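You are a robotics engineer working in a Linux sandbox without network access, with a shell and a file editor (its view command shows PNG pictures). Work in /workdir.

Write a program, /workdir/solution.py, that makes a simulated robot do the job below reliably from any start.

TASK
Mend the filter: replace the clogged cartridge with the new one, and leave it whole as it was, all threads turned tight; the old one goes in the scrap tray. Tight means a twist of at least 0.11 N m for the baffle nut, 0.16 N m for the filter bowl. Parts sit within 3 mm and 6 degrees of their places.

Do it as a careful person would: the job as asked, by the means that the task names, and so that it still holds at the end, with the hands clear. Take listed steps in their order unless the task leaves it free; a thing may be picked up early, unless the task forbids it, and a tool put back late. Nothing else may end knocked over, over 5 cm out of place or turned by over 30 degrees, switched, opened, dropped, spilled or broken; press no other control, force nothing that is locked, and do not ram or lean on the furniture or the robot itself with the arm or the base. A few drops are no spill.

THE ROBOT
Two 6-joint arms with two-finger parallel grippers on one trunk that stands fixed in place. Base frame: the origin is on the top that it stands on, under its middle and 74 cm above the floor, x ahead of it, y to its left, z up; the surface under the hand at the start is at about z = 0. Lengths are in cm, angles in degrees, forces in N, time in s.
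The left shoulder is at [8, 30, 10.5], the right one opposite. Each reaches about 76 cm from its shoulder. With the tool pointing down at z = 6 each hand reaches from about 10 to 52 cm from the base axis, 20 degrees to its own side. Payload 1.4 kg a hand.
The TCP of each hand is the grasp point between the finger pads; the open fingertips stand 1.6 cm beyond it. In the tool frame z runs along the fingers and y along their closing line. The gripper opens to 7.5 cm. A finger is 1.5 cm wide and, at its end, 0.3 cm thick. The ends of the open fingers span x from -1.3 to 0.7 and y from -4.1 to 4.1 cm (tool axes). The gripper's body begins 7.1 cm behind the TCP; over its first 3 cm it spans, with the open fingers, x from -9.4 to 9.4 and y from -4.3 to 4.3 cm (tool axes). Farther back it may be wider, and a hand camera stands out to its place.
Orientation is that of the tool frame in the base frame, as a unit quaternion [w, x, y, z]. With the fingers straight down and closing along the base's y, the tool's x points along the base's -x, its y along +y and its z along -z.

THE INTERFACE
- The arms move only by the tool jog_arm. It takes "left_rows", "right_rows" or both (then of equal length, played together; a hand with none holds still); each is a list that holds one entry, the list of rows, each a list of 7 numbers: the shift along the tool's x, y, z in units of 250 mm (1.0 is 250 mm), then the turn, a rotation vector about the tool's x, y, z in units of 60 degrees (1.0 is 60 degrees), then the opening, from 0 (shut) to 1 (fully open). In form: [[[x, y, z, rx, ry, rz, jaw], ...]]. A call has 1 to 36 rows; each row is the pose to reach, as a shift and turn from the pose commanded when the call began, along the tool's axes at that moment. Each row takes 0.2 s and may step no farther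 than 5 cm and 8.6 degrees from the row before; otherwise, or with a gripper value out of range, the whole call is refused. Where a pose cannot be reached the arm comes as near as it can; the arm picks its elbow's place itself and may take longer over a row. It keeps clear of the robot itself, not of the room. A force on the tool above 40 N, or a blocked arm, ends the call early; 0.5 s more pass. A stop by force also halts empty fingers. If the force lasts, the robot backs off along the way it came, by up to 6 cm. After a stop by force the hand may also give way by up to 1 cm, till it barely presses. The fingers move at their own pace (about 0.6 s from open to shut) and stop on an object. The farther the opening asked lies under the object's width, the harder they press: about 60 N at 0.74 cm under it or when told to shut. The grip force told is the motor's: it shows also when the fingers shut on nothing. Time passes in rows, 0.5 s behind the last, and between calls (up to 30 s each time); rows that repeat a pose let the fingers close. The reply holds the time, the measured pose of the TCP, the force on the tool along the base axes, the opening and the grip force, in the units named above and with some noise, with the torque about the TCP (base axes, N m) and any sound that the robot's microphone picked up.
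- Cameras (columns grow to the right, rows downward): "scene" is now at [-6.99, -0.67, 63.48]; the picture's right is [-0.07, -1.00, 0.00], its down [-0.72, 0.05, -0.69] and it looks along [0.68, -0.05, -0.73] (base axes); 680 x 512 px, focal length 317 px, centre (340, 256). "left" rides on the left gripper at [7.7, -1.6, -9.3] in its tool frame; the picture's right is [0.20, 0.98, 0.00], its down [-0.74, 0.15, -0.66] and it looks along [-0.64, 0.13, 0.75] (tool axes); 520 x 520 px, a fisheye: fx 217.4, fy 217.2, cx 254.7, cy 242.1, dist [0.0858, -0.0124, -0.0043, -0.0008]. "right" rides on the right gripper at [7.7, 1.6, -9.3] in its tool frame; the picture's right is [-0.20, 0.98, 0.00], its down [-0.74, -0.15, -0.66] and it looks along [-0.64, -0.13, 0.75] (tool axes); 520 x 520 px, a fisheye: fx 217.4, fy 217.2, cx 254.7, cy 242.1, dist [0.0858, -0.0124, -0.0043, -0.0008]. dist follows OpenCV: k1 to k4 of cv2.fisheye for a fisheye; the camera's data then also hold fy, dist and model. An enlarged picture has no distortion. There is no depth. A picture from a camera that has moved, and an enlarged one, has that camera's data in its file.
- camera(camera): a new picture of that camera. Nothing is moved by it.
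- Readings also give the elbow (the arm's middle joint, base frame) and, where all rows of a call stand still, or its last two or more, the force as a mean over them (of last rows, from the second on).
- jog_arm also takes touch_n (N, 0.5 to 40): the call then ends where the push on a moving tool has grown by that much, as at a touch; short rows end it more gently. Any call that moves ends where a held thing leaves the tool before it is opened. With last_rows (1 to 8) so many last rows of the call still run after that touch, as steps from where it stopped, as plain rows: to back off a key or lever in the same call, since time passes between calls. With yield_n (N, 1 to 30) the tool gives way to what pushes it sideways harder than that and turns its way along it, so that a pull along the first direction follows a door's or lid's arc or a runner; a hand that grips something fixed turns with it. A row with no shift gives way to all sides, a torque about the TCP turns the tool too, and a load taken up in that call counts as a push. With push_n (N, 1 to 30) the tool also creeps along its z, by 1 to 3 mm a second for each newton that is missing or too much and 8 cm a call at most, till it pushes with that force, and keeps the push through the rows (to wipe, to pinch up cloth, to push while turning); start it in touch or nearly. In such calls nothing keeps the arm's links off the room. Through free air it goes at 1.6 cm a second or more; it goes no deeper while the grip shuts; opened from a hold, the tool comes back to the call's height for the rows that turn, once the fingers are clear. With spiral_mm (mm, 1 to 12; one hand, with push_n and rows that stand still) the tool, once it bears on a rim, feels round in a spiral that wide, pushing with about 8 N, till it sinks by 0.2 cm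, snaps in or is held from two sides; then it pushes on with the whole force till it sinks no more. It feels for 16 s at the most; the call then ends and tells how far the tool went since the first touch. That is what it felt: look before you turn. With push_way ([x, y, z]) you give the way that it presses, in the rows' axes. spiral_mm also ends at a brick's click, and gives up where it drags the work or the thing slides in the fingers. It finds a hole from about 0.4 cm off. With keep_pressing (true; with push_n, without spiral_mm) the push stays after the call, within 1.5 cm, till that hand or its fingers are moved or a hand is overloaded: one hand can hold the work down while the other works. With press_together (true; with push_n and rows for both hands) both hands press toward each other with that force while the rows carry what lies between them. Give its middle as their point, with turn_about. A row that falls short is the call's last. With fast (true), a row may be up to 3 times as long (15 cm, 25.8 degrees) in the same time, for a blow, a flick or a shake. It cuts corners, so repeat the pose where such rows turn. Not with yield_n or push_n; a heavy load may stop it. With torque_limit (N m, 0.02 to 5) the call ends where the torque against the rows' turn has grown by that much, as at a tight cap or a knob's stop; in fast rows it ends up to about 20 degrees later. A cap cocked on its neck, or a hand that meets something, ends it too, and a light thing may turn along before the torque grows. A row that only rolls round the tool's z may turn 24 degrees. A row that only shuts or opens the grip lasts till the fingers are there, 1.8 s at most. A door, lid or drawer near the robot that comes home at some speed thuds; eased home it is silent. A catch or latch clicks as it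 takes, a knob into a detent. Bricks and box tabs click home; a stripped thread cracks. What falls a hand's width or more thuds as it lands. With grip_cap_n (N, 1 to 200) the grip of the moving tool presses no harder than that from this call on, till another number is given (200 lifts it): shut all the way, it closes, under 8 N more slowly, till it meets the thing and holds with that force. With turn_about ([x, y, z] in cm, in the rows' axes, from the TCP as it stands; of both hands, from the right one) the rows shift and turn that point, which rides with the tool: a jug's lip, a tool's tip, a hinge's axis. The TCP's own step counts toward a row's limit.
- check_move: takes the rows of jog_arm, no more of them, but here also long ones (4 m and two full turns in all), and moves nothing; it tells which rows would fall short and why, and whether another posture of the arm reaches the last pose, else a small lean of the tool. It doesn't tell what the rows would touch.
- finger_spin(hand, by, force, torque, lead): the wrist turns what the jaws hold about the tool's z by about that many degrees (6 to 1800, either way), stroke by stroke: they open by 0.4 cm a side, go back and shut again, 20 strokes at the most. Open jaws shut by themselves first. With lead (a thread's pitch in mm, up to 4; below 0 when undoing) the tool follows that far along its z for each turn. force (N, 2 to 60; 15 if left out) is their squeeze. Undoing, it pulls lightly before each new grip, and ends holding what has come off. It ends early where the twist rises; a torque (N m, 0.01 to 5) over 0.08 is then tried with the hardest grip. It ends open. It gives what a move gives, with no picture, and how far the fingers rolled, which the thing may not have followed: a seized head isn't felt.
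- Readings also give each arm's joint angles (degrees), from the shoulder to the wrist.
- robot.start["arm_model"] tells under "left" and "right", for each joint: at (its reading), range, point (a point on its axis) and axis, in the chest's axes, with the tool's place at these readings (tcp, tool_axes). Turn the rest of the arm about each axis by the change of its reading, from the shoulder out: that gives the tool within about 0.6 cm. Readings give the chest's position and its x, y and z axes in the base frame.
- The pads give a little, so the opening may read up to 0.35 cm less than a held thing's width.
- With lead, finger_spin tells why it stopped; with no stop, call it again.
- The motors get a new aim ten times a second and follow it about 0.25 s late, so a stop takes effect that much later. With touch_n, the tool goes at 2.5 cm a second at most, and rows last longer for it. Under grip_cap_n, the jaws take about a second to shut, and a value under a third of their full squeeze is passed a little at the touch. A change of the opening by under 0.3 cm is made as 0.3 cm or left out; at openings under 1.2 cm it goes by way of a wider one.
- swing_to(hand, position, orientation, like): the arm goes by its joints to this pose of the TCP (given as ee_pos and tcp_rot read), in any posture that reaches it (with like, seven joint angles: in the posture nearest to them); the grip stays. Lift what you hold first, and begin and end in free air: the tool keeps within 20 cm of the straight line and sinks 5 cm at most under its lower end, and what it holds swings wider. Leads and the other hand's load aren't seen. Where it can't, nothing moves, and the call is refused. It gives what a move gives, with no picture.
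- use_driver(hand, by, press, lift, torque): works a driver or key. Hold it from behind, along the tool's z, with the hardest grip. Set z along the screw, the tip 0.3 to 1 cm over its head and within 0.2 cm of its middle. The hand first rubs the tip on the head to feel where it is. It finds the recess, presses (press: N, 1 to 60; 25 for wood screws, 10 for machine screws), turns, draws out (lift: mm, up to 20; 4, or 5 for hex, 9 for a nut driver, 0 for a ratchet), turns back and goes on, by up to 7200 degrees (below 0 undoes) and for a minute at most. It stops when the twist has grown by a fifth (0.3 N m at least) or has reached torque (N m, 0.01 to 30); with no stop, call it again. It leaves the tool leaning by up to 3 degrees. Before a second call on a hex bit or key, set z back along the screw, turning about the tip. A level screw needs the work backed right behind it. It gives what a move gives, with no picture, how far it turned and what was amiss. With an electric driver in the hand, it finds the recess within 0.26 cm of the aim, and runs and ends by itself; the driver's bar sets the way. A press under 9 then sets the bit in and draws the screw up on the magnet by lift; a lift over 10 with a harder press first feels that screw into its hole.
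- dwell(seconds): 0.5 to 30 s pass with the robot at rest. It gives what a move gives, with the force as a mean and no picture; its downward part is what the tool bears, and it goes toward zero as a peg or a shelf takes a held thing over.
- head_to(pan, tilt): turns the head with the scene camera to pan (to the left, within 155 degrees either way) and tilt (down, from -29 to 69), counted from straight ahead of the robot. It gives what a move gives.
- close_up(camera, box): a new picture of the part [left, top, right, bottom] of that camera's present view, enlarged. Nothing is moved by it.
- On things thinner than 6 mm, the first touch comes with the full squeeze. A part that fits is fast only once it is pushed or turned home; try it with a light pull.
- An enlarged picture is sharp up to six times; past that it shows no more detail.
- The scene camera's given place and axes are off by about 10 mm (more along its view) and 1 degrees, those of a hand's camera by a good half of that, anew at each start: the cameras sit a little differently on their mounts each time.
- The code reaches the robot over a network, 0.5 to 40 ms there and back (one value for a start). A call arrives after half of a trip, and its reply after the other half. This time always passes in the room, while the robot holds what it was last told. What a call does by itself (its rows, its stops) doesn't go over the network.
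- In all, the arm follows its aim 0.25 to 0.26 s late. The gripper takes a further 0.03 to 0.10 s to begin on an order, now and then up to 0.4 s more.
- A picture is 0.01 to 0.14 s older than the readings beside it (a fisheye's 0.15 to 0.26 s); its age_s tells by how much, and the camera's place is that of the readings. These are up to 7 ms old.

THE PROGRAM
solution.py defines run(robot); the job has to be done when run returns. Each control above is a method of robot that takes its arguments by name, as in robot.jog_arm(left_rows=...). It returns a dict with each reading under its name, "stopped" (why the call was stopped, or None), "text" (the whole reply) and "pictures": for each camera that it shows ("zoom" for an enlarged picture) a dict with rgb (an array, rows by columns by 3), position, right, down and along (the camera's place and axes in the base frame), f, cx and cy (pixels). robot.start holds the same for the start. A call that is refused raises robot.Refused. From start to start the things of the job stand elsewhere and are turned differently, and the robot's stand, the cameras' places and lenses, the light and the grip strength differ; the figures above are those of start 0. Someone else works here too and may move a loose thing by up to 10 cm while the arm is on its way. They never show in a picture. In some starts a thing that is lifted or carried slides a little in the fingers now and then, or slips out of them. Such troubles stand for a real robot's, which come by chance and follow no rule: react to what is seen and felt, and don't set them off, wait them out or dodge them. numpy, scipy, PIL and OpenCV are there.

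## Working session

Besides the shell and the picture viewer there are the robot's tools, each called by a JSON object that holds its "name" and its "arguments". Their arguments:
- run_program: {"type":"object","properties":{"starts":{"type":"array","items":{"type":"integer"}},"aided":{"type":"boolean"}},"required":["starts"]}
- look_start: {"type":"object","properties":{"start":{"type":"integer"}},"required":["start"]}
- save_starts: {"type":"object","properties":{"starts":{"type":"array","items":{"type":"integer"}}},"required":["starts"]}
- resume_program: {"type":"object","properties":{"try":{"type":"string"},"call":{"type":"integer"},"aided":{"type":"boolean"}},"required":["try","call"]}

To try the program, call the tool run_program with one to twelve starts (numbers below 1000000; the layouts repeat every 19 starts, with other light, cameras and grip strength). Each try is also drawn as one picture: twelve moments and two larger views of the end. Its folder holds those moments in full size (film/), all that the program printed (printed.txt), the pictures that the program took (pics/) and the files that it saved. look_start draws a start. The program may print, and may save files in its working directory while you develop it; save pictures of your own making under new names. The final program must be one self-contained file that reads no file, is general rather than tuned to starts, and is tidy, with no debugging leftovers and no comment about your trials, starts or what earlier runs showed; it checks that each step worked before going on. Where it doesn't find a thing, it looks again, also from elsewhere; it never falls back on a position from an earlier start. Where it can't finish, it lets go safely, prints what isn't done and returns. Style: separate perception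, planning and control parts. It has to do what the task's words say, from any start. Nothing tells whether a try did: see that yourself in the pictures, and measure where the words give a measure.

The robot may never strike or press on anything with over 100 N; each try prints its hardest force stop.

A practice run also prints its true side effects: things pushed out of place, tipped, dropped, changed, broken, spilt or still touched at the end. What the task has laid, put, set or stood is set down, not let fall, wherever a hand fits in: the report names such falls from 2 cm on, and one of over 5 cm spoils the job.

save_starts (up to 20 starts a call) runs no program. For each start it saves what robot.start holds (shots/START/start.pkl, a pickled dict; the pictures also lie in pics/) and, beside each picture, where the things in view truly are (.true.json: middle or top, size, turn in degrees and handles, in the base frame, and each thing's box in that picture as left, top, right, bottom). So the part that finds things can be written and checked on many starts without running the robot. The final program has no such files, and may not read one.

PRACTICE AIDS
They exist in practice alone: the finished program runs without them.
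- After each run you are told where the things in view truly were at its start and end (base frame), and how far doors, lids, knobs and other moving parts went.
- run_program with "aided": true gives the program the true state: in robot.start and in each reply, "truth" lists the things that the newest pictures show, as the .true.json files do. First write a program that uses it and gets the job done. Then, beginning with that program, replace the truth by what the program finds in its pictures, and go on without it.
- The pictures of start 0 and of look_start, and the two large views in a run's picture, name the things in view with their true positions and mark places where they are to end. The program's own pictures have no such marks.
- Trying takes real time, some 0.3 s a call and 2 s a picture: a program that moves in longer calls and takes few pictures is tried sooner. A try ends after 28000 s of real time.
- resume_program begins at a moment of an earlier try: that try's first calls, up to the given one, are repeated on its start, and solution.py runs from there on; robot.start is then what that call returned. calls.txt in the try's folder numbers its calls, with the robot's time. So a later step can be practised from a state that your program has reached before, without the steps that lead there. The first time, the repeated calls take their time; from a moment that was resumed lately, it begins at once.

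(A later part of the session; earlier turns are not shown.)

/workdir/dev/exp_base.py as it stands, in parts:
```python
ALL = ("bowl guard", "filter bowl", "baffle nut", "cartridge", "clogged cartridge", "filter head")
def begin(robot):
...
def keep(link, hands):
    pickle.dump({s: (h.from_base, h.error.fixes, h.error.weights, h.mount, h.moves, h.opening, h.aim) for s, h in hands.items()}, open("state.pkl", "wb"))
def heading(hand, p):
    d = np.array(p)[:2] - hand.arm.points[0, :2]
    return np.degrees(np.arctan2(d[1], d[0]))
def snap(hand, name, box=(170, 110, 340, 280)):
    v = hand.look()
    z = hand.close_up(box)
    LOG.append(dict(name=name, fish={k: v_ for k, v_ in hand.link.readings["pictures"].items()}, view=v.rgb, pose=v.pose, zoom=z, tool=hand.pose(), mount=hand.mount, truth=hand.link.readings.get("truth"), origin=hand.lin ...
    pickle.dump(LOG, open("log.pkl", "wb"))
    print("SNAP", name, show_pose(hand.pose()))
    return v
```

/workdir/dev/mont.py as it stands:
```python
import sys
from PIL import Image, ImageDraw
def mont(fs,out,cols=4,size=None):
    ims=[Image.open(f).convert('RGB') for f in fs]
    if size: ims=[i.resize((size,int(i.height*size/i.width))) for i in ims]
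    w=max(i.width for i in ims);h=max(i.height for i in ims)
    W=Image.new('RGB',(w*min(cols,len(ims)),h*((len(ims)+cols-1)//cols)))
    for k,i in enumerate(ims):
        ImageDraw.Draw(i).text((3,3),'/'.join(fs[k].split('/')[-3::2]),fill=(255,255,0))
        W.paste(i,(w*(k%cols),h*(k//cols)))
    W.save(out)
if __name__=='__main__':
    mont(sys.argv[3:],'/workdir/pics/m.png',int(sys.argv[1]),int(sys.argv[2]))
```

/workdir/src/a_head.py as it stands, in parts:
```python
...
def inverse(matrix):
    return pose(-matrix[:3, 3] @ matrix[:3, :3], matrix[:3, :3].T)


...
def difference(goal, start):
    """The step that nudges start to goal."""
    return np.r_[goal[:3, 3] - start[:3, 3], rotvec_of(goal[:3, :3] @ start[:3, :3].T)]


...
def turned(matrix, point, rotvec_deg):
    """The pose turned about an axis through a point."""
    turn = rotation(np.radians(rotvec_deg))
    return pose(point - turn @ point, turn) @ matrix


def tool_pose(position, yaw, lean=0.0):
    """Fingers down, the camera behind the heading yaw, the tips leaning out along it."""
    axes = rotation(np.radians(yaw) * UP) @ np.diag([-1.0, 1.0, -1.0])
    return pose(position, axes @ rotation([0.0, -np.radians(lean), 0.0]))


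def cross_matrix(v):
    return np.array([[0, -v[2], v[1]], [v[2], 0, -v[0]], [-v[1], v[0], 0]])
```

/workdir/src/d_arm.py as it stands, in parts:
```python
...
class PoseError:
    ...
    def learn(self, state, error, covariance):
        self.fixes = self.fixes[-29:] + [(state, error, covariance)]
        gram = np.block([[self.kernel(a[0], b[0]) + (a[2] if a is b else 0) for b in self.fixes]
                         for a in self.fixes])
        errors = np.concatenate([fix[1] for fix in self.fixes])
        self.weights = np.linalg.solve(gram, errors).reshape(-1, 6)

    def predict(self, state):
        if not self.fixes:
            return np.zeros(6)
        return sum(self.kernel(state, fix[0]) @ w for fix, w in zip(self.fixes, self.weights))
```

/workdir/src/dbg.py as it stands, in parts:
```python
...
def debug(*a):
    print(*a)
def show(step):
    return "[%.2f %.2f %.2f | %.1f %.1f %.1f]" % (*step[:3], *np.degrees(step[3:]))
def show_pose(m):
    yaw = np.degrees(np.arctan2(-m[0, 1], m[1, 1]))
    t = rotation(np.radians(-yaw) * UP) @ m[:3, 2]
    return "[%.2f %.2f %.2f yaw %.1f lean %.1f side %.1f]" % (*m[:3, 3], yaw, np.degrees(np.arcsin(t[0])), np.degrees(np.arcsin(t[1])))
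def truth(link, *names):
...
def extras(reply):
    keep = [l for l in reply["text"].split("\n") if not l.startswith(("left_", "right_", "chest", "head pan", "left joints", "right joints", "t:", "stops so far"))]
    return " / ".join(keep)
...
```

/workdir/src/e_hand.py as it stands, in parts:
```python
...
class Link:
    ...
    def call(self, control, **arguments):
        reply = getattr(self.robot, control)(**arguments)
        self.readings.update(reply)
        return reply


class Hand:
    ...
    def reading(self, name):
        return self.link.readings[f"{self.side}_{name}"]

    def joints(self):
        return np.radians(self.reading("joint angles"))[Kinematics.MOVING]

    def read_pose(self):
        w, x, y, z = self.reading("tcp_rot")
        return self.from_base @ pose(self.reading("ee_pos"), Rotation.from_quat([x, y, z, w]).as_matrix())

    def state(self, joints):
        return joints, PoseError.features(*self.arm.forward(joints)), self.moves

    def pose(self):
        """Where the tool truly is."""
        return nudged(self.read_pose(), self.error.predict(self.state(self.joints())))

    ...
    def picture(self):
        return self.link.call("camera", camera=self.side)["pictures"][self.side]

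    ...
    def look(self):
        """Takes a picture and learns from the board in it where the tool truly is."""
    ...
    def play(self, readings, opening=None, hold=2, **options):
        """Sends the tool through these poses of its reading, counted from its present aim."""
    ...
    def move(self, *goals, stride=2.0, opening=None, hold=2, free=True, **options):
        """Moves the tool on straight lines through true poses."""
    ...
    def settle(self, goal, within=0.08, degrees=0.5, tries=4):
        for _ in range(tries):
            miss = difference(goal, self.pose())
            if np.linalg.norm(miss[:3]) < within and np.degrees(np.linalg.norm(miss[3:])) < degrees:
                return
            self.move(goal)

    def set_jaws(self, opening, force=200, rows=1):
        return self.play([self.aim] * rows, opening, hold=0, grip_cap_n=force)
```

```bash
cd /workdir && cat src/d_arm.py src/e_hand.py src/dbg.py dev/exp_base.py dev/exp2.py dev/build.sh
```

```text
# ---------------------------------------------------------------- planning

class Kinematics:
    """One arm's joints, placed in the board frame."""

    MOVING = [0, 1, 3, 4, 5, 6]

    def __init__(self, model, chest):
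        self.home = np.radians(model["at"])[self.MOVING]
        self.low, self.high = np.radians(model["range"])[self.MOVING].T
        self.points = transform(chest, model["point"])[self.MOVING]
        self.axes = unit(np.array(model["axis"])[self.MOVING] @ chest[:3, :3].T)
        tool_axes = Rotation.from_matrix(np.array(model["tool_axes"]).T).as_matrix()
        self.tool = chest @ pose(model["tcp"], tool_axes)

    def forward(self, joints):
        """The tool's pose and the Jacobian at these joint angles (radians)."""
        link, points, axes = np.eye(4), np.empty((6, 3)), np.empty((6, 3))
        for i, (point, axis) in enumerate(zip(self.points, self.axes)):
            points[i], axes[i] = transform(link, point), link[:3, :3] @ axis
            turn = rotation(axis * (joints[i] - self.home[i]))
            link = link @ pose(point - turn @ point, turn)
        tool = link @ self.tool
        return tool, np.vstack([np.cross(axes, tool[:3, 3] - points).T, axes.T])

    def solve(self, goal, joints):
        """The joint angles for a pose, from a guess and without regard to their ranges."""
        weights = np.array([1, 1, 1, 20, 20, 20])
        for _ in range(40):
            tool, jacobian = self.forward(joints)
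            miss, jacobian = difference(goal, tool) * weights, jacobian * weights[:, None]
            if np.linalg.norm(miss) < 0.01:
                return joints
            step = jacobian.T @ np.linalg.solve(jacobian @ jacobian.T + 0.3 * np.eye(6), miss)
            joints = joints + step * min(1.0, 0.5 / np.abs(step).max())
        return None


class PoseError:
    """How far the tool truly lies from its reading: a Gaussian process over the postures."""

    def __init__(self):
        self.fixes = []
        self.weights = None

    @staticmethod
    def features(tool, jacobian):
        """How the tool's pose answers to errors of the joints and of the arm's stand."""
        stand = np.block([[np.eye(3), -cross_matrix(tool[:3, 3])], [np.zeros((3, 3)), np.eye(3)]])
        return jacobian, stand * [1.5, 1.5, 0.3, 0.005, 0.005, 0.02]

    @staticmethod
    def kernel(a, b):
        (joints_a, (arm_a, stand_a), moves_a), (joints_b, (arm_b, stand_b), moves_b) = a, b
        gap = np.degrees(np.linalg.norm(joints_a - joints_b))
        spread = (2.0 ** 2 + 0.5 ** 2 * np.exp(-0.5 * (gap / 60) ** 2)
                  + 0.2 ** 2 * np.exp(-0.5 * (gap / 20) ** 2) * 0.85 ** abs(moves_a - moves_b))
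        return spread * np.radians(1) ** 2 * arm_a @ arm_b.T + stand_a @ stand_b.T

    def learn(self, state, error, covariance):
        self.fixes = self.fixes[-29:] + [(state, error, covariance)]
        gram = np.block([[self.kernel(a[0], b[0]) + (a[2] if a is b else 0) for b in self.fixes]
                         for a in self.fixes])
        errors = np.concatenate([fix[1] for fix in self.fixes])
        self.weights = np.linalg.solve(gram, errors).reshape(-1, 6)

    def predict(self, state):
        if not self.fixes:
            return np.zeros(6)
        return sum(self.kernel(state, fix[0]) @ w for fix, w in zip(self.fixes, self.weights))


# ----------------------------------------------------------------- control

class Link:
    """Calls the robot and keeps its latest readings."""

    def __init__(self, robot):
        self.robot = robot
        self.readings = dict(robot.start)

    def call(self, control, **arguments):
        reply = getattr(self.robot, control)(**arguments)
        self.readings.update(reply)
        return reply


class Hand:
    """One arm, steered by where its camera says the tool truly is."""

    def __init__(self, link, side, board):
        self.link, self.side = link, side
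        self.from_base = inverse(board)
        start = link.robot.start
        chest = pose(start["chest position"], np.array(start["chest axes"]).T)
        self.arm = Kinematics(start["arm_model"][side], self.from_base @ chest)
        self.error = PoseError()
        self.moves = 0
        self.opening = FULL_OPENING
        self.mount = inverse(self.read_pose()) @ self.from_base @ View(start["pictures"][side]).told
        self.aim = self.read_pose()

    def reading(self, name):
        return self.link.readings[f"{self.side}_{name}"]

    def joints(self):
        return np.radians(self.reading("joint angles"))[Kinematics.MOVING]

    def read_pose(self):
        w, x, y, z = self.reading("tcp_rot")
        return self.from_base @ pose(self.reading("ee_pos"), Rotation.from_quat([x, y, z, w]).as_matrix())

    def state(self, joints):
        return joints, PoseError.features(*self.arm.forward(joints)), self.moves

    def pose(self):
        """Where the tool truly is."""
        return nudged(self.read_pose(), self.error.predict(self.state(self.joints())))

    def reading_for(self, goal, joints):
        """The reading and the joint angles at which the tool is truly at the goal."""
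        for _ in range(2):
            reading = nudged(goal, -self.error.predict(self.state(joints)))
            solved = self.arm.solve(reading, joints)
            if solved is None:
                return reading, None
            joints = solved
        return reading, joints

    def picture(self):
        return self.link.call("camera", camera=self.side)["pictures"][self.side]

    def close_up(self, box):
        reply = self.link.call("close_up", camera=self.side, box=[int(v) for v in box])
        return reply["pictures"]["zoom"]

    def look(self):
        """Takes a picture and learns from the board in it where the tool truly is."""
        view = View(self.picture(), self.pose() @ self.mount)
        covariance = locate_camera(view, 36 if len(self.error.fixes) < 2 else 8)
        if covariance is None:
            view.pose = self.pose() @ self.mount
            view.located = False
            return view
        view.located = True
        tool = view.pose @ inverse(self.mount)
        lever = np.eye(6)
        lever[:3, 3:] = -cross_matrix(tool[:3, 3] - view.pose[:3, 3])
        noise = lever @ covariance @ lever.T + np.diag([0.015] * 3 + [0.001] * 3) ** 2
        error = difference(tool, self.read_pose())
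        debug("fix", "surprise", show(error - self.error.predict(self.state(self.joints()))), "sd", np.sqrt(np.diag(noise))[:3].round(2))
        self.error.learn(self.state(self.joints()), error, noise)
        return view

    def calibrate_mount(self):
        mount = find_camera_mount(View(self.close_up([135, 150, 375, 290]), self.mount))
        if mount is not None:
            debug("mount", (mount - self.mount)[:3, 3].round(2))
            self.mount = mount
        return mount is not None

    def play(self, readings, opening=None, hold=2, **options):
        """Sends the tool through these poses of its reading, counted from its present aim."""
        if opening is not None:
            self.opening = opening
        rows = []
        for reading in readings:
            step = inverse(self.aim) @ reading
            rows.append([*map(float, step[:3, 3] / 25), *map(float, np.degrees(rotvec_of(step)) / 60),
                         self.opening / FULL_OPENING])
        rows += rows[-1:] * min(hold, 36 - len(rows))
        reply = self.link.call("jog_arm", **{f"{self.side}_rows": [rows]}, **options)
        self.moves += 1
        self.aim = self.read_pose() if reply["stopped"] else readings[-1]
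        debug_play(self, rows, readings, reply, options)
        return reply

    def move(self, *goals, stride=2.0, opening=None, hold=2, free=True, **options):
        """Moves the tool on straight lines through true poses."""
        if free:
            self.aim = self.read_pose()
        joints = self.joints()
        start = nudged(self.aim, self.error.predict(self.state(joints)))
        readings = []
        for goal in goals:
            step = difference(goal, start)
            count = int(max(np.linalg.norm(step[:3]) / stride, np.degrees(np.linalg.norm(step[3:])) / 6)) + 1
            for k in range(1, count + 1):
                reading, solved = self.reading_for(nudged(start, step * k / count), joints)
                joints = joints if solved is None else solved
                readings.append(reading)
            start = goal
        for first in range(0, len(readings), 32):
            last = first + 32 >= len(readings)
            reply = self.play(readings[first:first + 32], opening, hold if last else 0, **options)
            if reply["stopped"]:
                break
        return reply

    def settle(self, goal, within=0.08, degrees=0.5, tries=4):
        for _ in range(tries):
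            miss = difference(goal, self.pose())
            if np.linalg.norm(miss[:3]) < within and np.degrees(np.linalg.norm(miss[3:])) < degrees:
                return
            self.move(goal)

    def set_jaws(self, opening, force=200, rows=1):
        return self.play([self.aim] * rows, opening, hold=0, grip_cap_n=force)


import pickle
LOG = []
def debug(*a):
    print(*a)
def show(step):
    return "[%.2f %.2f %.2f | %.1f %.1f %.1f]" % (*step[:3], *np.degrees(step[3:]))
def show_pose(m):
    yaw = np.degrees(np.arctan2(-m[0, 1], m[1, 1]))
    t = rotation(np.radians(-yaw) * UP) @ m[:3, 2]
    return "[%.2f %.2f %.2f yaw %.1f lean %.1f side %.1f]" % (*m[:3, 3], yaw, np.degrees(np.arcsin(t[0])), np.degrees(np.arcsin(t[1])))
def truth(link, *names):
    tr = link.readings.get("truth") or []
    c = next((t["centre"] for t in tr if t["name"] == "filter service board"), None)
    if c is not None: link.origin = np.array([c[0], c[1], 0])
    out = {}
    for t in tr:
        if t["name"] in names and "centre" in t:
            out[t["name"]] = (np.array(t["centre"]) - link.origin, t["yaw"], t["tilt"])
            print("   TRUE", t["name"], (np.array(t["centre"]) - link.origin).round(2), "yaw", t["yaw"], "tilt", t["tilt"], t["foot_top_z"])
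    return out

def extras(reply):
    keep = [l for l in reply["text"].split("\n") if not l.startswith(("left_", "right_", "chest", "head pan", "left joints", "right joints", "t:", "stops so far"))]
    return " / ".join(keep)
def debug_play(h, rows, readings, reply, options):
    f = reply.get(h.side + "_mean force", h.reading("ft_force"))
    print(" ", h.side[0], "t%.0f" % reply["t"], len(rows), show_pose(h.pose()), "lag", show(difference(h.read_pose(), readings[-1])), "F", np.round(f, 1), "Tz", h.reading("torque")[2], "w", h.reading("gripper_width"), h.reading("finger_force"), "j4 %.0f j6 %.0f" % (h.reading("joint angles")[4], h.reading("joint angles")[6]), extras(reply))

ALL = ("bowl guard", "filter bowl", "baffle nut", "cartridge", "clogged cartridge", "filter head")
def begin(robot):
    link = Link(robot)
    truth(link)
    board = find_board(View(robot.start["pictures"]["scene"]))
    hands = {}
    for side, sgn in (("left", 1), ("right", -1)):
        hand = hands[side] = Hand(link, side, board)
        hand.move(tool_pose(hand.pose()[:3, 3] + [-3, 0, 5], 0, 20))
        hand.move(tool_pose([-13, sgn * 15, 17], 0, 15))
        print(hand.calibrate_mount())
        hand.look()
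    return link, hands
def keep(link, hands):
    pickle.dump({s: (h.from_base, h.error.fixes, h.error.weights, h.mount, h.moves, h.opening, h.aim) for s, h in hands.items()}, open("state.pkl", "wb"))
def heading(hand, p):
    d = np.array(p)[:2] - hand.arm.points[0, :2]
    return np.degrees(np.arctan2(d[1], d[0]))
def snap(hand, name, box=(170, 110, 340, 280)):
    v = hand.look()
    z = hand.close_up(box)
    LOG.append(dict(name=name, fish={k: v_ for k, v_ in hand.link.readings["pictures"].items()}, view=v.rgb, pose=v.pose, zoom=z, tool=hand.pose(), mount=hand.mount, truth=hand.link.readings.get("truth"), origin=hand.link.origin, side=hand.side, width=hand.reading("gripper_width")))
    pickle.dump(LOG, open("log.pkl", "wb"))
    print("SNAP", name, show_pose(hand.pose()))
    return v

def back(p, heading_, d, up=0):
    return pose([-d * np.cos(np.radians(heading_)), -d * np.sin(np.radians(heading_)), up]) @ p
def run(robot):
    link, hands = begin(robot)
    A, B = hands["left"], hands["right"]
    g = tool_pose([0, 0, 9.5], -70, 60)
    n = tool_pose([0, 0, 13.3], 110, 75) @ pose([0, 0, -0.8])
    B.move(tool_pose([-3, -10, 17], 80, 45)); B.look()
    B.move(back(n, 110, 5, 1)); B.look(); B.move(n, stride=1); snap(B, "nipple pre"); B.settle(n)
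    A.move(tool_pose([-4, 10, 15], -50, 35)); A.look()
    A.move(back(g, -70, 6, 1)); A.look(); A.move(g, stride=1); snap(A, "guard pre"); A.settle(g)
    B.set_jaws(0); truth(link, "filter head"); A.set_jaws(0)
    snap(A, "both"); snap(B, "both"); truth(link, "filter head", "bowl guard")
    link.call("close_up", camera="scene", box=[300, 170, 440, 280])
    B.move(raised(n, -0.3), stride=0.2, free=False)
    for k in range(1, 9):
        B.move(raised(n, -0.3 - 0.25 * k), stride=0.2, free=False)
        A.move(raised(g, 0.25 * k), stride=0.2, free=False)
        t = truth(link, "filter head", "bowl guard")
        if "bowl guard" in t and t["bowl guard"][0][2] - t["filter head"][0][2] > 3.2: break
    snap(A, "pulled"); truth(link, "filter head", "bowl guard")
    B.move(n, stride=0.2, free=False); A.move(raised(g, 0.3), stride=0.2, free=False)
    A.set_jaws(7.5); B.set_jaws(7.5); snap(A, "released"); truth(link, "filter head", "bowl guard")
    B.move(back(n, 110, 6, 1)); A.move(back(g, -70, 6, 1))
    B.move(tool_pose([-5, -20, 18], 45, 25)); A.move(tool_pose([-4, 10, 17], -50, 30))
    yaw = heading(A, [0, 0])
    A.move(tool_pose([0, 0, 17], yaw, 15)); snap(A, "above"); truth(link, *ALL)
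    keep(link, hands)
#!/bin/bash
cd /workdir/src
cat [a-y]_*.py dbg.py "${@/#//workdir/dev/}" > /workdir/solution.py
python3 -m py_compile /workdir/solution.py
```

```bash
cd /workdir && cat runs/008_start5/printed.txt | cut -c1-260; ls runs/008_start5 runs/008_start5/pics
```

```text
  l t2 6 [2.05 15.02 18.16 yaw 0.1 lean 20.0 side 0.1] lag [0.01 -0.09 0.06 | 0.2 -0.0 0.1] F [0.6 0.2 0.4] Tz -0.04 w 7.5 0.0 j4 68 j6 0 
  l t4 10 [-12.91 15.13 16.86 yaw 0.1 lean 15.3 side 0.0] lag [0.09 0.13 -0.14 | 0.0 -0.3 0.1] F [ 0.7 -0.4  0.7] Tz -0.01 w 7.5 0.0 j4 78 j6 0 
mount [-0.03  0.22  1.32]
True
fix surprise [0.49 0.75 0.46 | -0.9 -2.6 0.7] sd [0.02 0.06 0.06]
  r t6 6 [2.58 -44.57 18.09 yaw 0.2 lean 19.6 side 0.1] lag [-0.05 -0.09 0.02 | 0.1 0.4 0.2] F [ 1.6 -0.   1.4] Tz 0.02 w 7.5 0.0 j4 69 j6 0 
  r t11 19 [-12.86 -14.90 16.80 yaw -0.1 lean 15.4 side -0.3] lag [0.14 0.10 -0.20 | -0.3 -0.4 -0.1] F [-0.6 -1.5 -1.3] Tz -0.02 w 7.5 0.1 j4 81 j6 62 
mount [-0.82  0.02 -0.27]
True
fix surprise [0.70 -0.51 -0.73 | -3.3 1.6 -0.4] sd [0.02 0.06 0.05]
  r t15 17 [-3.04 -10.04 16.99 yaw 79.8 lean 45.0 side -0.0] lag [-0.04 -0.04 -0.01 | 0.0 0.0 -0.2] F [-2.2 -1.7 -1.6] Tz -0.01 w 7.5 0.0 j4 35 j6 -23 
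fix surprise [-0.08 -0.33 0.02 | 0.3 0.7 1.0] sd [0.08 0.13 0.04]
  r t17 9 [2.07 -5.28 14.41 yaw 110.0 lean 75.1 side -0.0] lag [0.10 0.15 -0.09 | 0.2 -0.1 0.0] F [0.4 0.3 0. ] Tz -0.01 w 7.5 0.1 j4 12 j6 -41 
fix surprise [0.27 -0.06 0.21 | -0.2 0.6 0.1] sd [0.08 0.16 0.03]
  r t19 8 [0.17 -0.87 13.66 yaw 110.4 lean 74.7 side 0.1] lag [-0.09 -0.14 0.14 | -0.4 0.1 0.4] F [-2.1 -2.   0.2] Tz 0.03 w 7.5 0.1 j4 2 j6 -32 
fix surprise [0.25 -0.02 -0.16 | -0.1 0.2 -0.1] sd [0.11 0.18 0.02]
SNAP nipple pre [0.35 -0.94 13.51 yaw 110.3 lean 74.6 side 0.1]
  r t20 3 [0.23 -0.70 13.39 yaw 109.8 lean 74.9 side 0.0] lag [-0.03 0.02 -0.12 | -0.1 0.1 -0.2] F [ 0.8  0.2 -0.1] Tz 0.03 w 7.5 0.1 j4 -1 j6 -31 
  r t22 3 [0.26 -0.69 13.43 yaw 109.8 lean 75.3 side -0.1] lag [0.00 0.03 -0.06 | 0.4 -0.1 -0.2] F [2.8 2.1 0. ] Tz -0.01 w 7.5 0.0 j4 -2 j6 -30 
  r t23 3 [0.28 -0.70 13.72 yaw 110.3 lean 75.0 side 0.0] lag [0.02 0.02 0.20 | -0.0 0.0 0.3] F [-2.5 -1.6 -0.8] Tz -0.01 w 7.5 0.0 j4 0 j6 -31 
  r t24 3 [0.22 -0.71 13.58 yaw 110.2 lean 75.0 side 0.0] lag [-0.04 0.01 0.06 | -0.1 0.2 0.2] F [ 0.5 -0.1  1.5] Tz 0.01 w 7.5 0.1 j4 0 j6 -31 
  l t27 11 [-4.11 9.84 15.09 yaw -50.0 lean 34.9 side -0.0] lag [-0.11 -0.16 0.09 | 0.1 0.0 0.0] F [-0.   0.6  0.8] Tz -0.01 w 7.5 0.1 j4 58 j6 -40 
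fix surprise [-0.17 0.05 -0.20 | 0.4 0.3 0.2] sd [0.02 0.03 0.03]
  l t29 8 [-2.02 5.70 10.49 yaw -70.0 lean 59.9 side -0.0] lag [0.03 0.06 -0.01 | 0.1 0.1 0.0] F [0.2 0.  1.3] Tz -0.01 w 7.5 0.1 j4 35 j6 -59 
fix surprise [-2.05 -8.26 -1.13 | 0.2 -5.7 -0.4] sd [0.04 0.13 0.03]
  l t31 6 [-0.15 -0.04 9.49 yaw -70.3 lean 60.3 side -0.1] lag [-0.28 -0.11 -0.04 | -0.3 0.2 -0.4] F [-2.9  0.2 -0.6] Tz -0.03 w 7.5 0.2 j4 26 j6 -49 
fix surprise [-0.99 -1.38 -0.74 | 0.7 0.4 -0.4] sd [0.05 0.12 0.02]
SNAP guard pre [-0.93 -0.69 8.81 yaw -70.7 lean 59.5 side -0.4]
  l t32 3 [-0.17 -0.04 9.54 yaw -70.0 lean 60.1 side -0.5] lag [-0.28 -0.11 -0.05 | -0.2 1.0 -0.1] F [-1.5 -1.3 -0.9] Tz 0.0 w 7.5 0.0 j4 28 j6 -50 
  l t33 3 [0.01 -0.04 9.61 yaw -70.1 lean 60.5 side -0.2] lag [-0.07 -0.07 0.06 | -0.6 0.4 -0.2] F [-0.9 -1.   0. ] Tz 0.0 w 7.5 0.0 j4 27 j6 -50 
  l t34 3 [0.11 -0.02 9.61 yaw -70.0 lean 60.5 side 0.1] lag [0.04 -0.06 0.11 | -0.4 -0.2 -0.1] F [-2.2 -1.2  0.1] Tz 0.02 w 7.5 0.0 j4 27 j6 -50 
  l t35 3 [0.09 0.08 9.58 yaw -69.9 lean 60.2 side 0.2] lag [0.03 0.03 0.09 | -0.1 -0.3 0.1] F [ 0.9 -0.4  0.1] Tz -0.02 w 7.5 0.1 j4 27 j6 -50 
  r t36 1 [0.53 -0.59 13.66 yaw 109.7 lean 75.1 side -0.2] lag [0.27 0.12 0.17 | 0.4 -0.8 -0.4] F [0.6 0.3 0.4] Tz -0.05 w 1.24 57.7 j4 -1 j6 -31 
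   TRUE filter head [0.2 0.  5.3] yaw -90.0 tilt 3 [0.8, 9.7]
  l t38 1 [-1.29 -0.40 9.44 yaw -70.6 lean 60.8 side -1.8] lag [-1.44 -0.32 -0.16 | -1.5 3.5 -0.6] F [-4.2 -2.1  1.4] Tz -0.04 w 4.67 57.7 j4 30 j6 -50 
fix surprise [-0.49 -1.00 -0.37 | 0.5 0.8 -1.0] sd [0.05 0.16 0.02]
SNAP both [-1.73 -0.90 9.10 yaw -71.5 lean 60.2 side -2.1]
fix surprise [0.15 -0.03 -0.05 | -0.0 -0.0 -0.1] sd [0.11 0.18 0.02]
SNAP both [0.67 -0.63 13.62 yaw 109.5 lean 75.0 side -0.3]
   TRUE bowl guard [0.3 0.  8. ] yaw -91.0 tilt 3 [5.0, 11.1]
   TRUE filter head [0.2 0.  5.3] yaw -90.0 tilt 3 [0.8, 9.8]
  r t39 4 [0.61 -0.58 13.57 yaw 109.6 lean 75.3 side -0.2] lag [0.34 0.12 0.38 | 0.6 -0.7 -0.4] F [0.9 0.5 3.6] Tz -0.07 w 1.24 58.0 j4 -2 j6 -31 
  r t41 4 [0.55 -0.57 13.54 yaw 109.6 lean 75.6 side -0.2] lag [0.28 0.13 0.61 | 0.9 -0.7 -0.4] F [2.9 0.7 5.3] Tz -0.05 w 1.24 58.0 j4 -3 j6 -30 
  l t43 7 [-1.60 -0.51 9.34 yaw -71.1 lean 59.9 side -2.1] lag [-1.72 -0.47 -0.59 | -0.8 4.3 -1.0] F [-2.8 -9.6 -7.1] Tz -0.07 w 4.6 52.6 j4 31 j6 -50 
   TRUE bowl guard [0.4 0.1 8.1] yaw -93.0 tilt 3 [5.0, 11.2]
   TRUE filter head [0.2 0.1 5.3] yaw -90.0 tilt 3 [0.8, 9.8]
  r t44 4 [0.64 -0.38 13.58 yaw 109.5 lean 75.9 side -0.3] lag [0.35 0.32 0.92 | 1.4 -0.9 -0.5] F [2.  2.1 5.6] Tz 0.05 w 1.24 58.0 j4 -4 j6 -30 
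  l t45 3 [-1.55 -0.35 9.41 yaw -70.6 lean 59.5 side -2.1] lag [-1.65 -0.29 -0.73 | -0.4 4.4 -0.6] F [-5.  -8.5 -9.6] Tz -0.1 w 4.55 50.3 j4 31 j6 -50 
   TRUE bowl guard [0.4 0.1 8.1] yaw -94.0 tilt 3 [5.0, 11.2]
   TRUE filter head [0.3 0.1 5.4] yaw -90.0 tilt 3 [0.8, 9.9]
  r t46 4 [0.65 -0.35 13.56 yaw 109.7 lean 76.3 side -0.3] lag [0.35 0.34 1.16 | 1.7 -0.9 -0.2] F [1.4 1.1 7.4] Tz -0.2 w 1.24 57.9 j4 -5 j6 -29 
  l t48 3 [-1.50 -0.20 9.48 yaw -70.1 lean 59.0 side -2.0] lag [-1.57 -0.13 -0.89 | 0.1 4.2 -0.1] F [-1.6 -6.4 -8.6] Tz -0.16 w 4.51 47.8 j4 32 j6 -49 
   TRUE bowl guard [0.4 0.1 8.1] yaw -95.0 tilt 3 [5.0, 11.2]
   TRUE filter head [0.3 0.1 5.4] yaw -90.0 tilt 3 [0.8, 9.9]
  r t49 4 [0.63 -0.31 13.54 yaw 110.0 lean 76.8 side -0.4] lag [0.32 0.37 1.39 | 2.3 -0.9 0.0] F [2.5 1.4 8.7] Tz -0.2 w 1.24 57.8 j4 -6 j6 -29 
  l t50 3 [-1.43 0.03 9.59 yaw -70.1 lean 58.1 side -2.0] lag [-1.50 0.05 -1.05 | 1.0 4.3 -0.0] F [ -4.6  -8.8 -12. ] Tz -0.09 w 4.49 46.6 j4 33 j6 -50 
   TRUE bowl guard [0.4 0.2 8.1] yaw -95.0 tilt 3 [5.0, 11.2]
   TRUE filter head [0.3 0.1 5.4] yaw -90.0 tilt 3 [0.8, 9.9]
  r t51 4 [0.60 -0.25 13.48 yaw 110.3 lean 77.1 side -0.5] lag [0.28 0.43 1.58 | 2.7 -1.2 0.4] F [0.3 0.8 9.5] Tz -0.21 w 1.24 58.4 j4 -7 j6 -29 
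  l t53 3 [-1.37 0.17 9.66 yaw -70.0 lean 57.5 side -1.9] lag [-1.41 0.20 -1.24 | 1.6 4.2 0.1] F [ -3.7  -7.9 -13.7] Tz -0.08 w 4.46 56.4 j4 33 j6 -50 
   TRUE bowl guard [0.4 0.1 8.1] yaw -96.0 tilt 3 [5.0, 11.2]
   TRUE filter head [0.3 0.1 5.4] yaw -90.0 tilt 3 [0.8, 9.9]
  r t54 4 [0.60 -0.17 13.47 yaw 110.6 lean 77.4 side -0.5] lag [0.27 0.49 1.83 | 3.1 -1.4 0.7] F [0.7 0.1 9.8] Tz -0.2 w 1.24 57.8 j4 -8 j6 -29 
  l t56 3 [-1.36 0.33 9.76 yaw -69.7 lean 57.0 side -1.8] lag [-1.37 0.38 -1.39 | 2.2 4.2 0.4] F [ -1.8  -7.9 -16.3] Tz -0.12 w 4.44 56.1 j4 34 j6 -50 
   TRUE bowl guard [0.4 0.2 8.1] yaw -95.0 tilt 3 [5.1, 11.2]
   TRUE filter head [0.3 0.1 5.4] yaw -90.0 tilt 3 [0.8, 10.0]
  r t57 4 [0.53 -0.11 13.45 yaw 110.8 lean 77.7 side -0.6] lag [0.20 0.55 2.07 | 3.5 -1.6 0.9] F [ 0.7  0.6 11.3] Tz -0.18 w 1.24 58.2 j4 -9 j6 -29 
  l t58 3 [-1.34 0.47 9.82 yaw -69.5 lean 56.5 side -1.8] lag [-1.33 0.51 -1.59 | 2.7 4.1 0.7] F [ -0.   -6.5 -15.8] Tz -0.14 w 4.44 55.3 j4 34 j6 -50 
   TRUE bowl guard [0.4 0.2 8.2] yaw -95.0 tilt 3 [5.1, 11.3]
   TRUE filter head [0.2 0.2 5.4] yaw -90.0 tilt 3 [0.8, 10.0]
  r t59 4 [0.49 -0.05 13.44 yaw 111.1 lean 78.2 side -0.7] lag [0.15 0.60 2.31 | 4.1 -1.9 1.3] F [ 1.8  1.8 11.8] Tz -0.13 w 1.24 58.0 j4 -10 j6 -29 
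  l t60 3 [-1.35 0.63 9.88 yaw -69.4 lean 56.0 side -1.6] lag [-1.32 0.68 -1.76 | 3.3 3.9 0.7] F [ -0.2  -7.4 -18.6] Tz -0.1 w 4.44 55.7 j4 34 j6 -50 
   TRUE bowl guard [0.3 0.2 8.2] yaw -95.0 tilt 3 [5.1, 11.3]
   TRUE filter head [0.2 0.2 5.4] yaw -90.0 tilt 3 [0.9, 10.0]
fix surprise [0.59 2.33 -0.03 | 0.9 3.6 -0.1] sd [0.07 0.19 0.03]
SNAP pulled [-1.54 0.85 9.56 yaw -69.3 lean 54.9 side -2.2]
   TRUE bowl guard [0.3 0.2 8.2] yaw -95.0 tilt 3 [5.1, 11.3]
   TRUE filter head [0.2 0.2 5.4] yaw -90.0 tilt 3 [0.9, 10.0]
  r t64 14 [0.71 -0.13 14.23 yaw 110.7 lean 76.5 side -0.9] lag [0.41 0.57 0.78 | 2.8 -3.1 0.7] F [0.2 2.6 0.5] Tz -0.05 w 1.24 57.9 j4 -4 j6 -32 
  l t66 10 [-1.46 0.11 9.38 yaw -69.4 lean 58.7 side -2.2] lag [-1.50 0.17 -0.52 | 0.3 4.6 0.7] F [-4.4  3.8  3.9] Tz -0.1 w 4.44 55.3 j4 30 j6 -48 
  l t67 1 [-0.08 0.27 9.80 yaw -69.8 lean 59.5 side 0.2] lag [-0.12 0.25 -0.08 | 0.7 0.0 0.2] F [-2.8  0.2  0.2] Tz -0.04 w 7.5 0.1 j4 27 j6 -50 
  r t68 1 [0.33 -0.69 13.33 yaw 109.8 lean 74.9 side -0.0] lag [0.07 0.04 -0.17 | -0.0 -0.1 -0.3] F [ 1.   1.3 -0.5] Tz 0.01 w 7.45 0.0 j4 -1 j6 -31 
fix surprise [0.92 2.86 0.60 | -0.5 2.7 -0.5] sd [0.07 0.16 0.02]
SNAP released [-0.09 0.53 10.24 yaw -70.1 lean 59.8 side 0.1]
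   TRUE bowl guard [0.5 0.  8.1] yaw -96.0 tilt 4 [5.0, 11.2]
   TRUE filter head [0.3 0.  5.3] yaw -90.0 tilt 4 [0.8, 9.8]
  r t70 6 [2.30 -6.43 14.53 yaw 109.8 lean 75.0 side 0.0] lag [-0.01 -0.07 0.02 | -0.1 0.2 -0.2] F [ 0.7  0.5 -1.2] Tz 0.01 w 7.45 0.1 j4 14 j6 -43 
  l t72 5 [-1.53 5.93 10.62 yaw -69.7 lean 59.8 side 0.9] lag [0.54 0.31 0.06 | 0.8 -1.6 0.2] F [-0.9 -0.7 -0.3] Tz 0.03 w 7.5 0.1 j4 49 j6 -75 
  r t76 16 [-4.94 -19.94 18.02 yaw 45.7 lean 25.2 side 0.2] lag [0.07 0.07 0.02 | 0.2 -0.1 0.7] F [-0.1 -0.3 -0.2] Tz 0.04 w 7.45 0.0 j4 60 j6 2 
  l t78 8 [-3.79 9.95 16.97 yaw -50.2 lean 30.3 side -0.2] lag [0.03 -0.12 -0.01 | -0.5 0.0 -0.2] F [-1.6  0.1 -1.2] Tz -0.02 w 7.5 0.0 j4 64 j6 -39 
  l t80 8 [0.11 -0.14 16.90 yaw -27.8 lean 14.7 side 0.1] lag [0.03 -0.07 -0.10 | 0.1 0.1 0.0] F [-2.1  1.8 -2. ] Tz -0.04 w 7.5 0.0 j4 65 j6 11 
SNAP above [0.11 -0.14 16.90 yaw -27.8 lean 14.7 side 0.1]
   TRUE cartridge [-3.7 12.2  2.5] yaw 45.0 tilt 0 [0.8, 4.2]
   TRUE baffle nut [0. 0. 9.] yaw -90.0 tilt 0 [8.3, 9.8]
   TRUE filter bowl [0. 0. 9.] yaw -89.0 tilt 0 [4.3, 13.7]
   TRUE bowl guard [0.  0.  7.9] yaw -96.0 tilt 0 [5.0, 10.8]
   TRUE clogged cartridge [0.  0.  6.6] yaw -90.0 tilt 0 [4.9, 8.3]
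   TRUE filter head [0.  0.  5.2] yaw -90.0 tilt 0 [0.8, 9.5]
runs/008_start5:
calls.txt
film
film.png
log.pkl
pics
printed.txt
solution.py
state.pkl

runs/008_start5/pics:
000_left.json
000_left.png
000_right.json
000_right.png
000_scene.json
000_scene.png
003_zoom.json
003_zoom.png
004_left.json
004_left.png
008_zoom.json
008_zoom.png
009_right.json
009_right.png
012_right.json
012_right.png
014_right.json
014_right.png
016_right.json
016_right.png
017_zoom.json
017_zoom.png
025_left.json
025_left.png
027_left.json
027_left.png
029_left.json
029_left.png
030_zoom.json
030_zoom.png
039_left.json
039_left.png
040_zoom.json
040_zoom.png
041_right.json
041_right.png
042_zoom.json
042_zoom.png
043_zoom.json
043_zoom.png
064_left.json
064_left.png
065_zoom.json
065_zoom.png
071_left.json
071_left.png
072_zoom.json
072_zoom.png
080_left.json
080_left.png
081_zoom.json
081_zoom.png
```

```bash
cd /workdir && R=runs/008_start5/pics; python3 dev/mont.py 3 520 $R/027_left.png $R/029_left.png $R/016_right.png $R/041_right.png $R/043_zoom.png $R/080_left.png
```

```text
(no output)
```

View /workdir/pics/m.png

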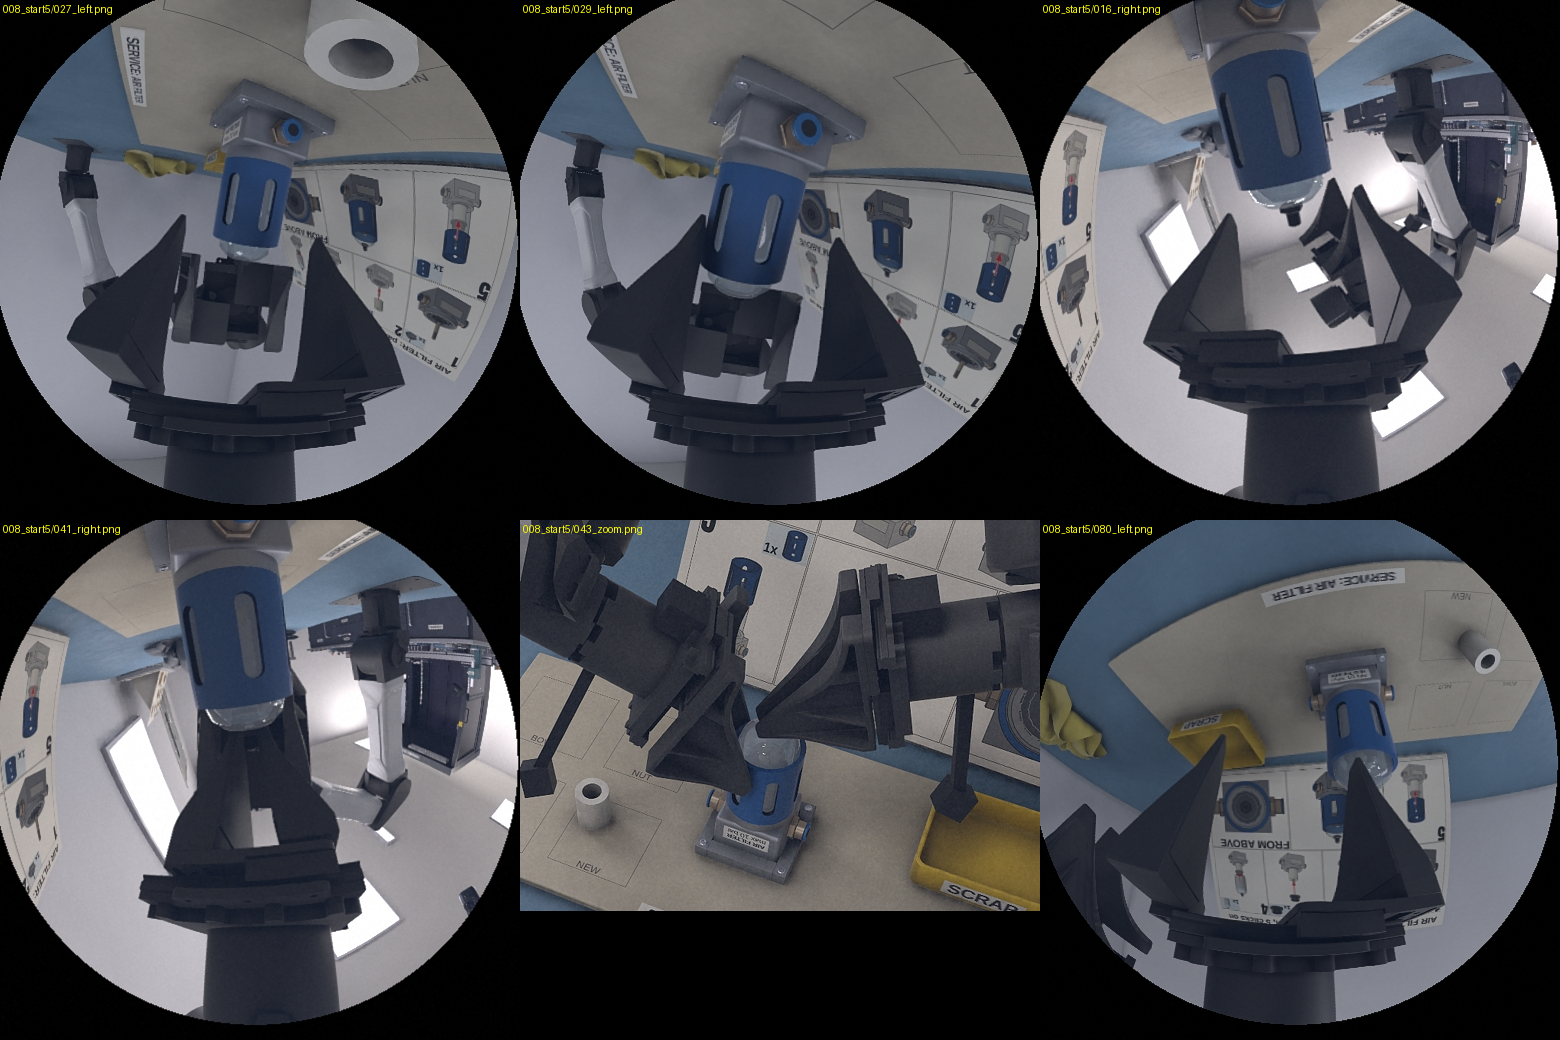

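```bash
cd /workdir && python3 - <<'E'
import re
s=open('src/e_hand.py').read()
old=s[s.index("        view.located = True\n"):s.index("    def calibrate_mount")]
new='''        tool = view.pose @ inverse(self.mount)
        lever = np.eye(6)
        lever[:3, 3:] = -cross_matrix(tool[:3, 3] - view.pose[:3, 3])
        noise = lever @ covariance @ lever.T + np.diag([0.015] * 3 + [0.001] * 3) ** 2
        error = difference(tool, self.read_pose())
        surprise = error - self.error.predict(self.state(self.joints()))
        debug("fix", "surprise", show(surprise), "sd", np.sqrt(np.diag(noise))[:3].round(2))
        view.located = len(self.error.fixes) < 1 or np.linalg.norm(surprise[:3]) < 1.2
        if view.located:
            self.error.learn(self.state(self.joints()), error, noise)
        else:
            view.pose = self.pose() @ self.mount
        return view

'''
s=s.replace(old,new)
open('src/e_hand.py','w').write(s)
E
cat > dev/exp3.py <<'E'

def spin(hand, **kw):
    r = hand.link.call("finger_spin", hand=hand.side, **kw)
    hand.aim = hand.read_pose(); hand.opening = hand.reading("gripper_width")
    print("SPIN", kw, "t%.0f" % r["t"], show_pose(hand.pose()), "w", hand.reading("gripper_width"), hand.reading("finger_force"), hand.reading("torque"), extras(r))
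    return r
def run(robot):
    link, hands = begin(robot)
    A, B = hands["left"], hands["right"]
    B.move(tool_pose([-10, -25, 17], 0, 15))
    yaw = heading(A, [0, 0])
    A.move(tool_pose([-4, 3, 17], yaw, 15)); A.look()
    A.move(tool_pose([0, 0, 16.5], yaw, 8)); snap(A, "above")
    g = tool_pose([0, 0, 14.0], yaw, 0)
    A.move(g); A.look(); A.settle(g); snap(A, "at"); truth(link, *ALL)
    keep(link, hands)
    A.set_jaws(0); snap(A, "grip"); truth(link, "filter bowl", "bowl guard", "filter head")
    for k in range(4):
        r = A.play([turned(A.aim, A.aim[:3, 3], [0, 0, 2 * (i + 1)]) for i in range(6)])
        A.picture(); truth(link, "filter bowl", "bowl guard", "filter head")
    snap(A, "turned")
E
dev/build.sh exp_base.py exp3.py
```

```text
(no output)
```

{"name": "run_program", "arguments": {"starts": [5], "aided": true}}

```text
start 5: the program ran to its end; ended at 29 s after 32 calls; force stops 0; side effects: filter bowl is still touched; picture: runs/009_start5/film.png
truly, at the start (base frame, cm): cartridge middle [30.3, 26.2, 2.5], turned 45.0 degrees; baffle nut middle [34.0, 14.0, 9.0], turned -90.0 degrees; filter bowl middle [34.0, 14.0, 9.0], turned -90.0 degrees; bowl guard middle [34.0, 14.0, 7.9], turned -90.0 degrees; clogged cartridge middle [34.0, 14.0, 6.6], turned -90.0 degrees; scrap tray top [38.5, -3.5, 1.2], turned -90.0 degrees; yellow cloth middle [26.6, -33.0, 1.7], its own corners [[36.7, -30.4, 0.8], [34.6, -38.5, 0.1], [21.4, -36.5, 0.1], [21.7, -22.9, 0.1]], 29% lying open; filter head middle [34.0, 14.0, 5.2], turned -90.0 degrees; filter service board middle [34.0, 14.0, 1.0], turned -90.0 degrees; filter leaflet middle [58.2, 7.7, 13.3], turned -93.0 degrees; scrap tray middle [38.5, -3.5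, 2.2], turned -90.0 degrees; grey t-shirt middle [30.7, 61.7, 4.4], its own corners (two of the hem, then the upper outer ends) [[31.6, 52.3, 0.4], [28.8, 62.7, 0.2], [43.6, 53.6, 1.2], [24.8, 54.8, 0.1]], the middle of its top edge [34.0, 72.7, 0.4], 12% lying open
truly, at the end (base frame, cm): cartridge middle [30.3, 26.2, 2.5], turned 45.0 degrees; baffle nut middle [34.0, 14.1, 9.1], turned -89.0 degrees; filter bowl middle [34.0, 14.1, 9.1], turned -42.0 degrees; bowl guard middle [34.0, 14.1, 7.9], turned -89.0 degrees; clogged cartridge middle [34.0, 14.1, 6.6], turned -89.0 degrees; scrap tray top [38.5, -3.5, 1.2], turned -90.0 degrees; filter head middle [34.0, 14.0, 5.2], turned -89.0 degrees; filter service board middle [34.0, 14.0, 1.0], turned -90.0 degrees; scrap tray middle [38.5, -3.5, 2.2], turned -90.0 degrees; filter leaflet middle [58.2, 7.7, 13.3], turned -93.0 degrees; yellow cloth middle [26.6, -33.0, 1.7], its own corners [[36.7, -30.4, 0.8], [34.6, -38.5, 0.1], [21.4, -36.5, 0.1], [21.7, -22.9, 0.1]], 29% lying open
[0.05 -0.05 -0.02 | 0.1 0.1 0.2] F [-2.8  1.2 -1.4] Tz 0.01 w 7.5 0.0 j4 86 j6 -0 
fix surprise [-0.06 -0.11 -0.03 | -0.1 -0.0 -0.2] sd [0.02 0.03 0.02]
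SNAP at [-0.00 -0.16 13.96 yaw -27.9 lean -0.1 side -0.0]
   TRUE cartridge [-3.7 12.2  2.5] yaw 45.0 tilt 0 [0.8, 4.2]
   TRUE baffle nut [0. 0. 9.] yaw -90.0 tilt 0 [8.3, 9.8]
   TRUE filter bowl [0. 0. 9.] yaw -90.0 tilt 0 [4.3, 13.7]
   TRUE bowl guard [0.  0.  7.9] yaw -90.0 tilt 0 [5.0, 10.8]
   TRUE clogged cartridge [0.  0.  6.6] yaw -90.0 tilt 0 [4.9, 8.3]
   TRUE filter head [0.  0.  5.2] yaw -90.0 tilt 0 [0.8, 9.5]
  l t20 1 [-0.13 -0.07 14.14 yaw -28.1 lean 0.2 side -0.3] lag [-0.08 0.02 0.16 | -0.3 -0.1 -0.1] F [ 1.9 -1.2  3.9] Tz -0.02 w 1.1 58.3 j4 86 j6 -1 
fix surprise [0.00 0.05 0.03 | 0.0 -0.0 0.1] sd [0.02 0.03 0.02]
SNAP grip [-0.13 -0.03 14.17 yaw -28.1 lean 0.2 side -0.3]
   TRUE filter bowl [0. 0. 9.] yaw -90.0 tilt 0 [4.3, 13.7]
   TRUE bowl guard [0.  0.  7.9] yaw -90.0 tilt 0 [5.0, 10.8]
   TRUE filter head [0.  0.  5.2] yaw -90.0 tilt 0 [0.8, 9.5]
  l t23 8 [-0.07 0.08 14.17 yaw -17.4 lean 0.3 side -0.6] lag [-0.06 0.11 0.15 | -0.2 -0.3 -1.4] F [ 3.3 -2.4  7.6] Tz -0.26 w 1.1 58.1 j4 86 j6 8 
   TRUE filter bowl [0.  0.1 9. ] yaw -80.0 tilt 0 [4.3, 13.7]
   TRUE bowl guard [0.  0.  7.9] yaw -89.0 tilt 0 [5.0, 10.8]
   TRUE filter head [0.  0.  5.2] yaw -89.0 tilt 0 [0.8, 9.5]
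  l t25 8 [0.00 0.08 14.16 yaw -4.8 lean -0.3 side -0.9] lag [-0.03 0.08 0.15 | 0.0 0.2 -0.8] F [ 2.7 -2.5  7.4] Tz -0.11 w 1.1 57.9 j4 86 j6 19 
   TRUE filter bowl [0. 0. 9.] yaw -67.0 tilt 0 [4.3, 13.8]
   TRUE bowl guard [0.  0.  7.9] yaw -89.0 tilt 0 [5.0, 10.8]
   TRUE filter head [0.  0.  5.2] yaw -89.0 tilt 0 [0.8, 9.5]
  l t27 8 [-0.02 0.12 14.17 yaw 7.9 lean -0.6 side -1.3] lag [-0.09 0.09 0.14 | 0.1 0.2 -0.1] F [ 1.9 -1.3  5.8] Tz -0.11 w 1.1 57.8 j4 85 j6 30 
   TRUE filter bowl [0.  0.1 9.1] yaw -54.0 tilt 1 [4.3, 13.8]
   TRUE bowl guard [0.  0.1 7.9] yaw -89.0 tilt 1 [5.0, 10.9]
   TRUE filter head [0.  0.  5.2] yaw -89.0 tilt 1 [0.8, 9.6]
  l t29 8 [-0.08 0.14 14.20 yaw 19.9 lean -0.7 side -1.7] lag [-0.19 0.08 0.14 | 0.1 0.0 -0.1] F [ 3.3 -1.4  4.4] Tz -0.05 w 1.1 58.3 j4 84 j6 41 
   TRUE filter bowl [0.  0.1 9.1] yaw -42.0 tilt 1 [4.3, 13.8]
   TRUE bowl guard [0.  0.1 7.9] yaw -89.0 tilt 1 [5.0, 10.9]
   TRUE filter head [0.  0.  5.2] yaw -89.0 tilt 1 [0.8, 9.6]
fix surprise [0.01 -0.03 0.05 | -0.2 0.0 -0.2] sd [0.03 0.04 0.02]
SNAP turned [-0.07 0.11 14.24 yaw 19.7 lean -0.8 side -1.8]
```

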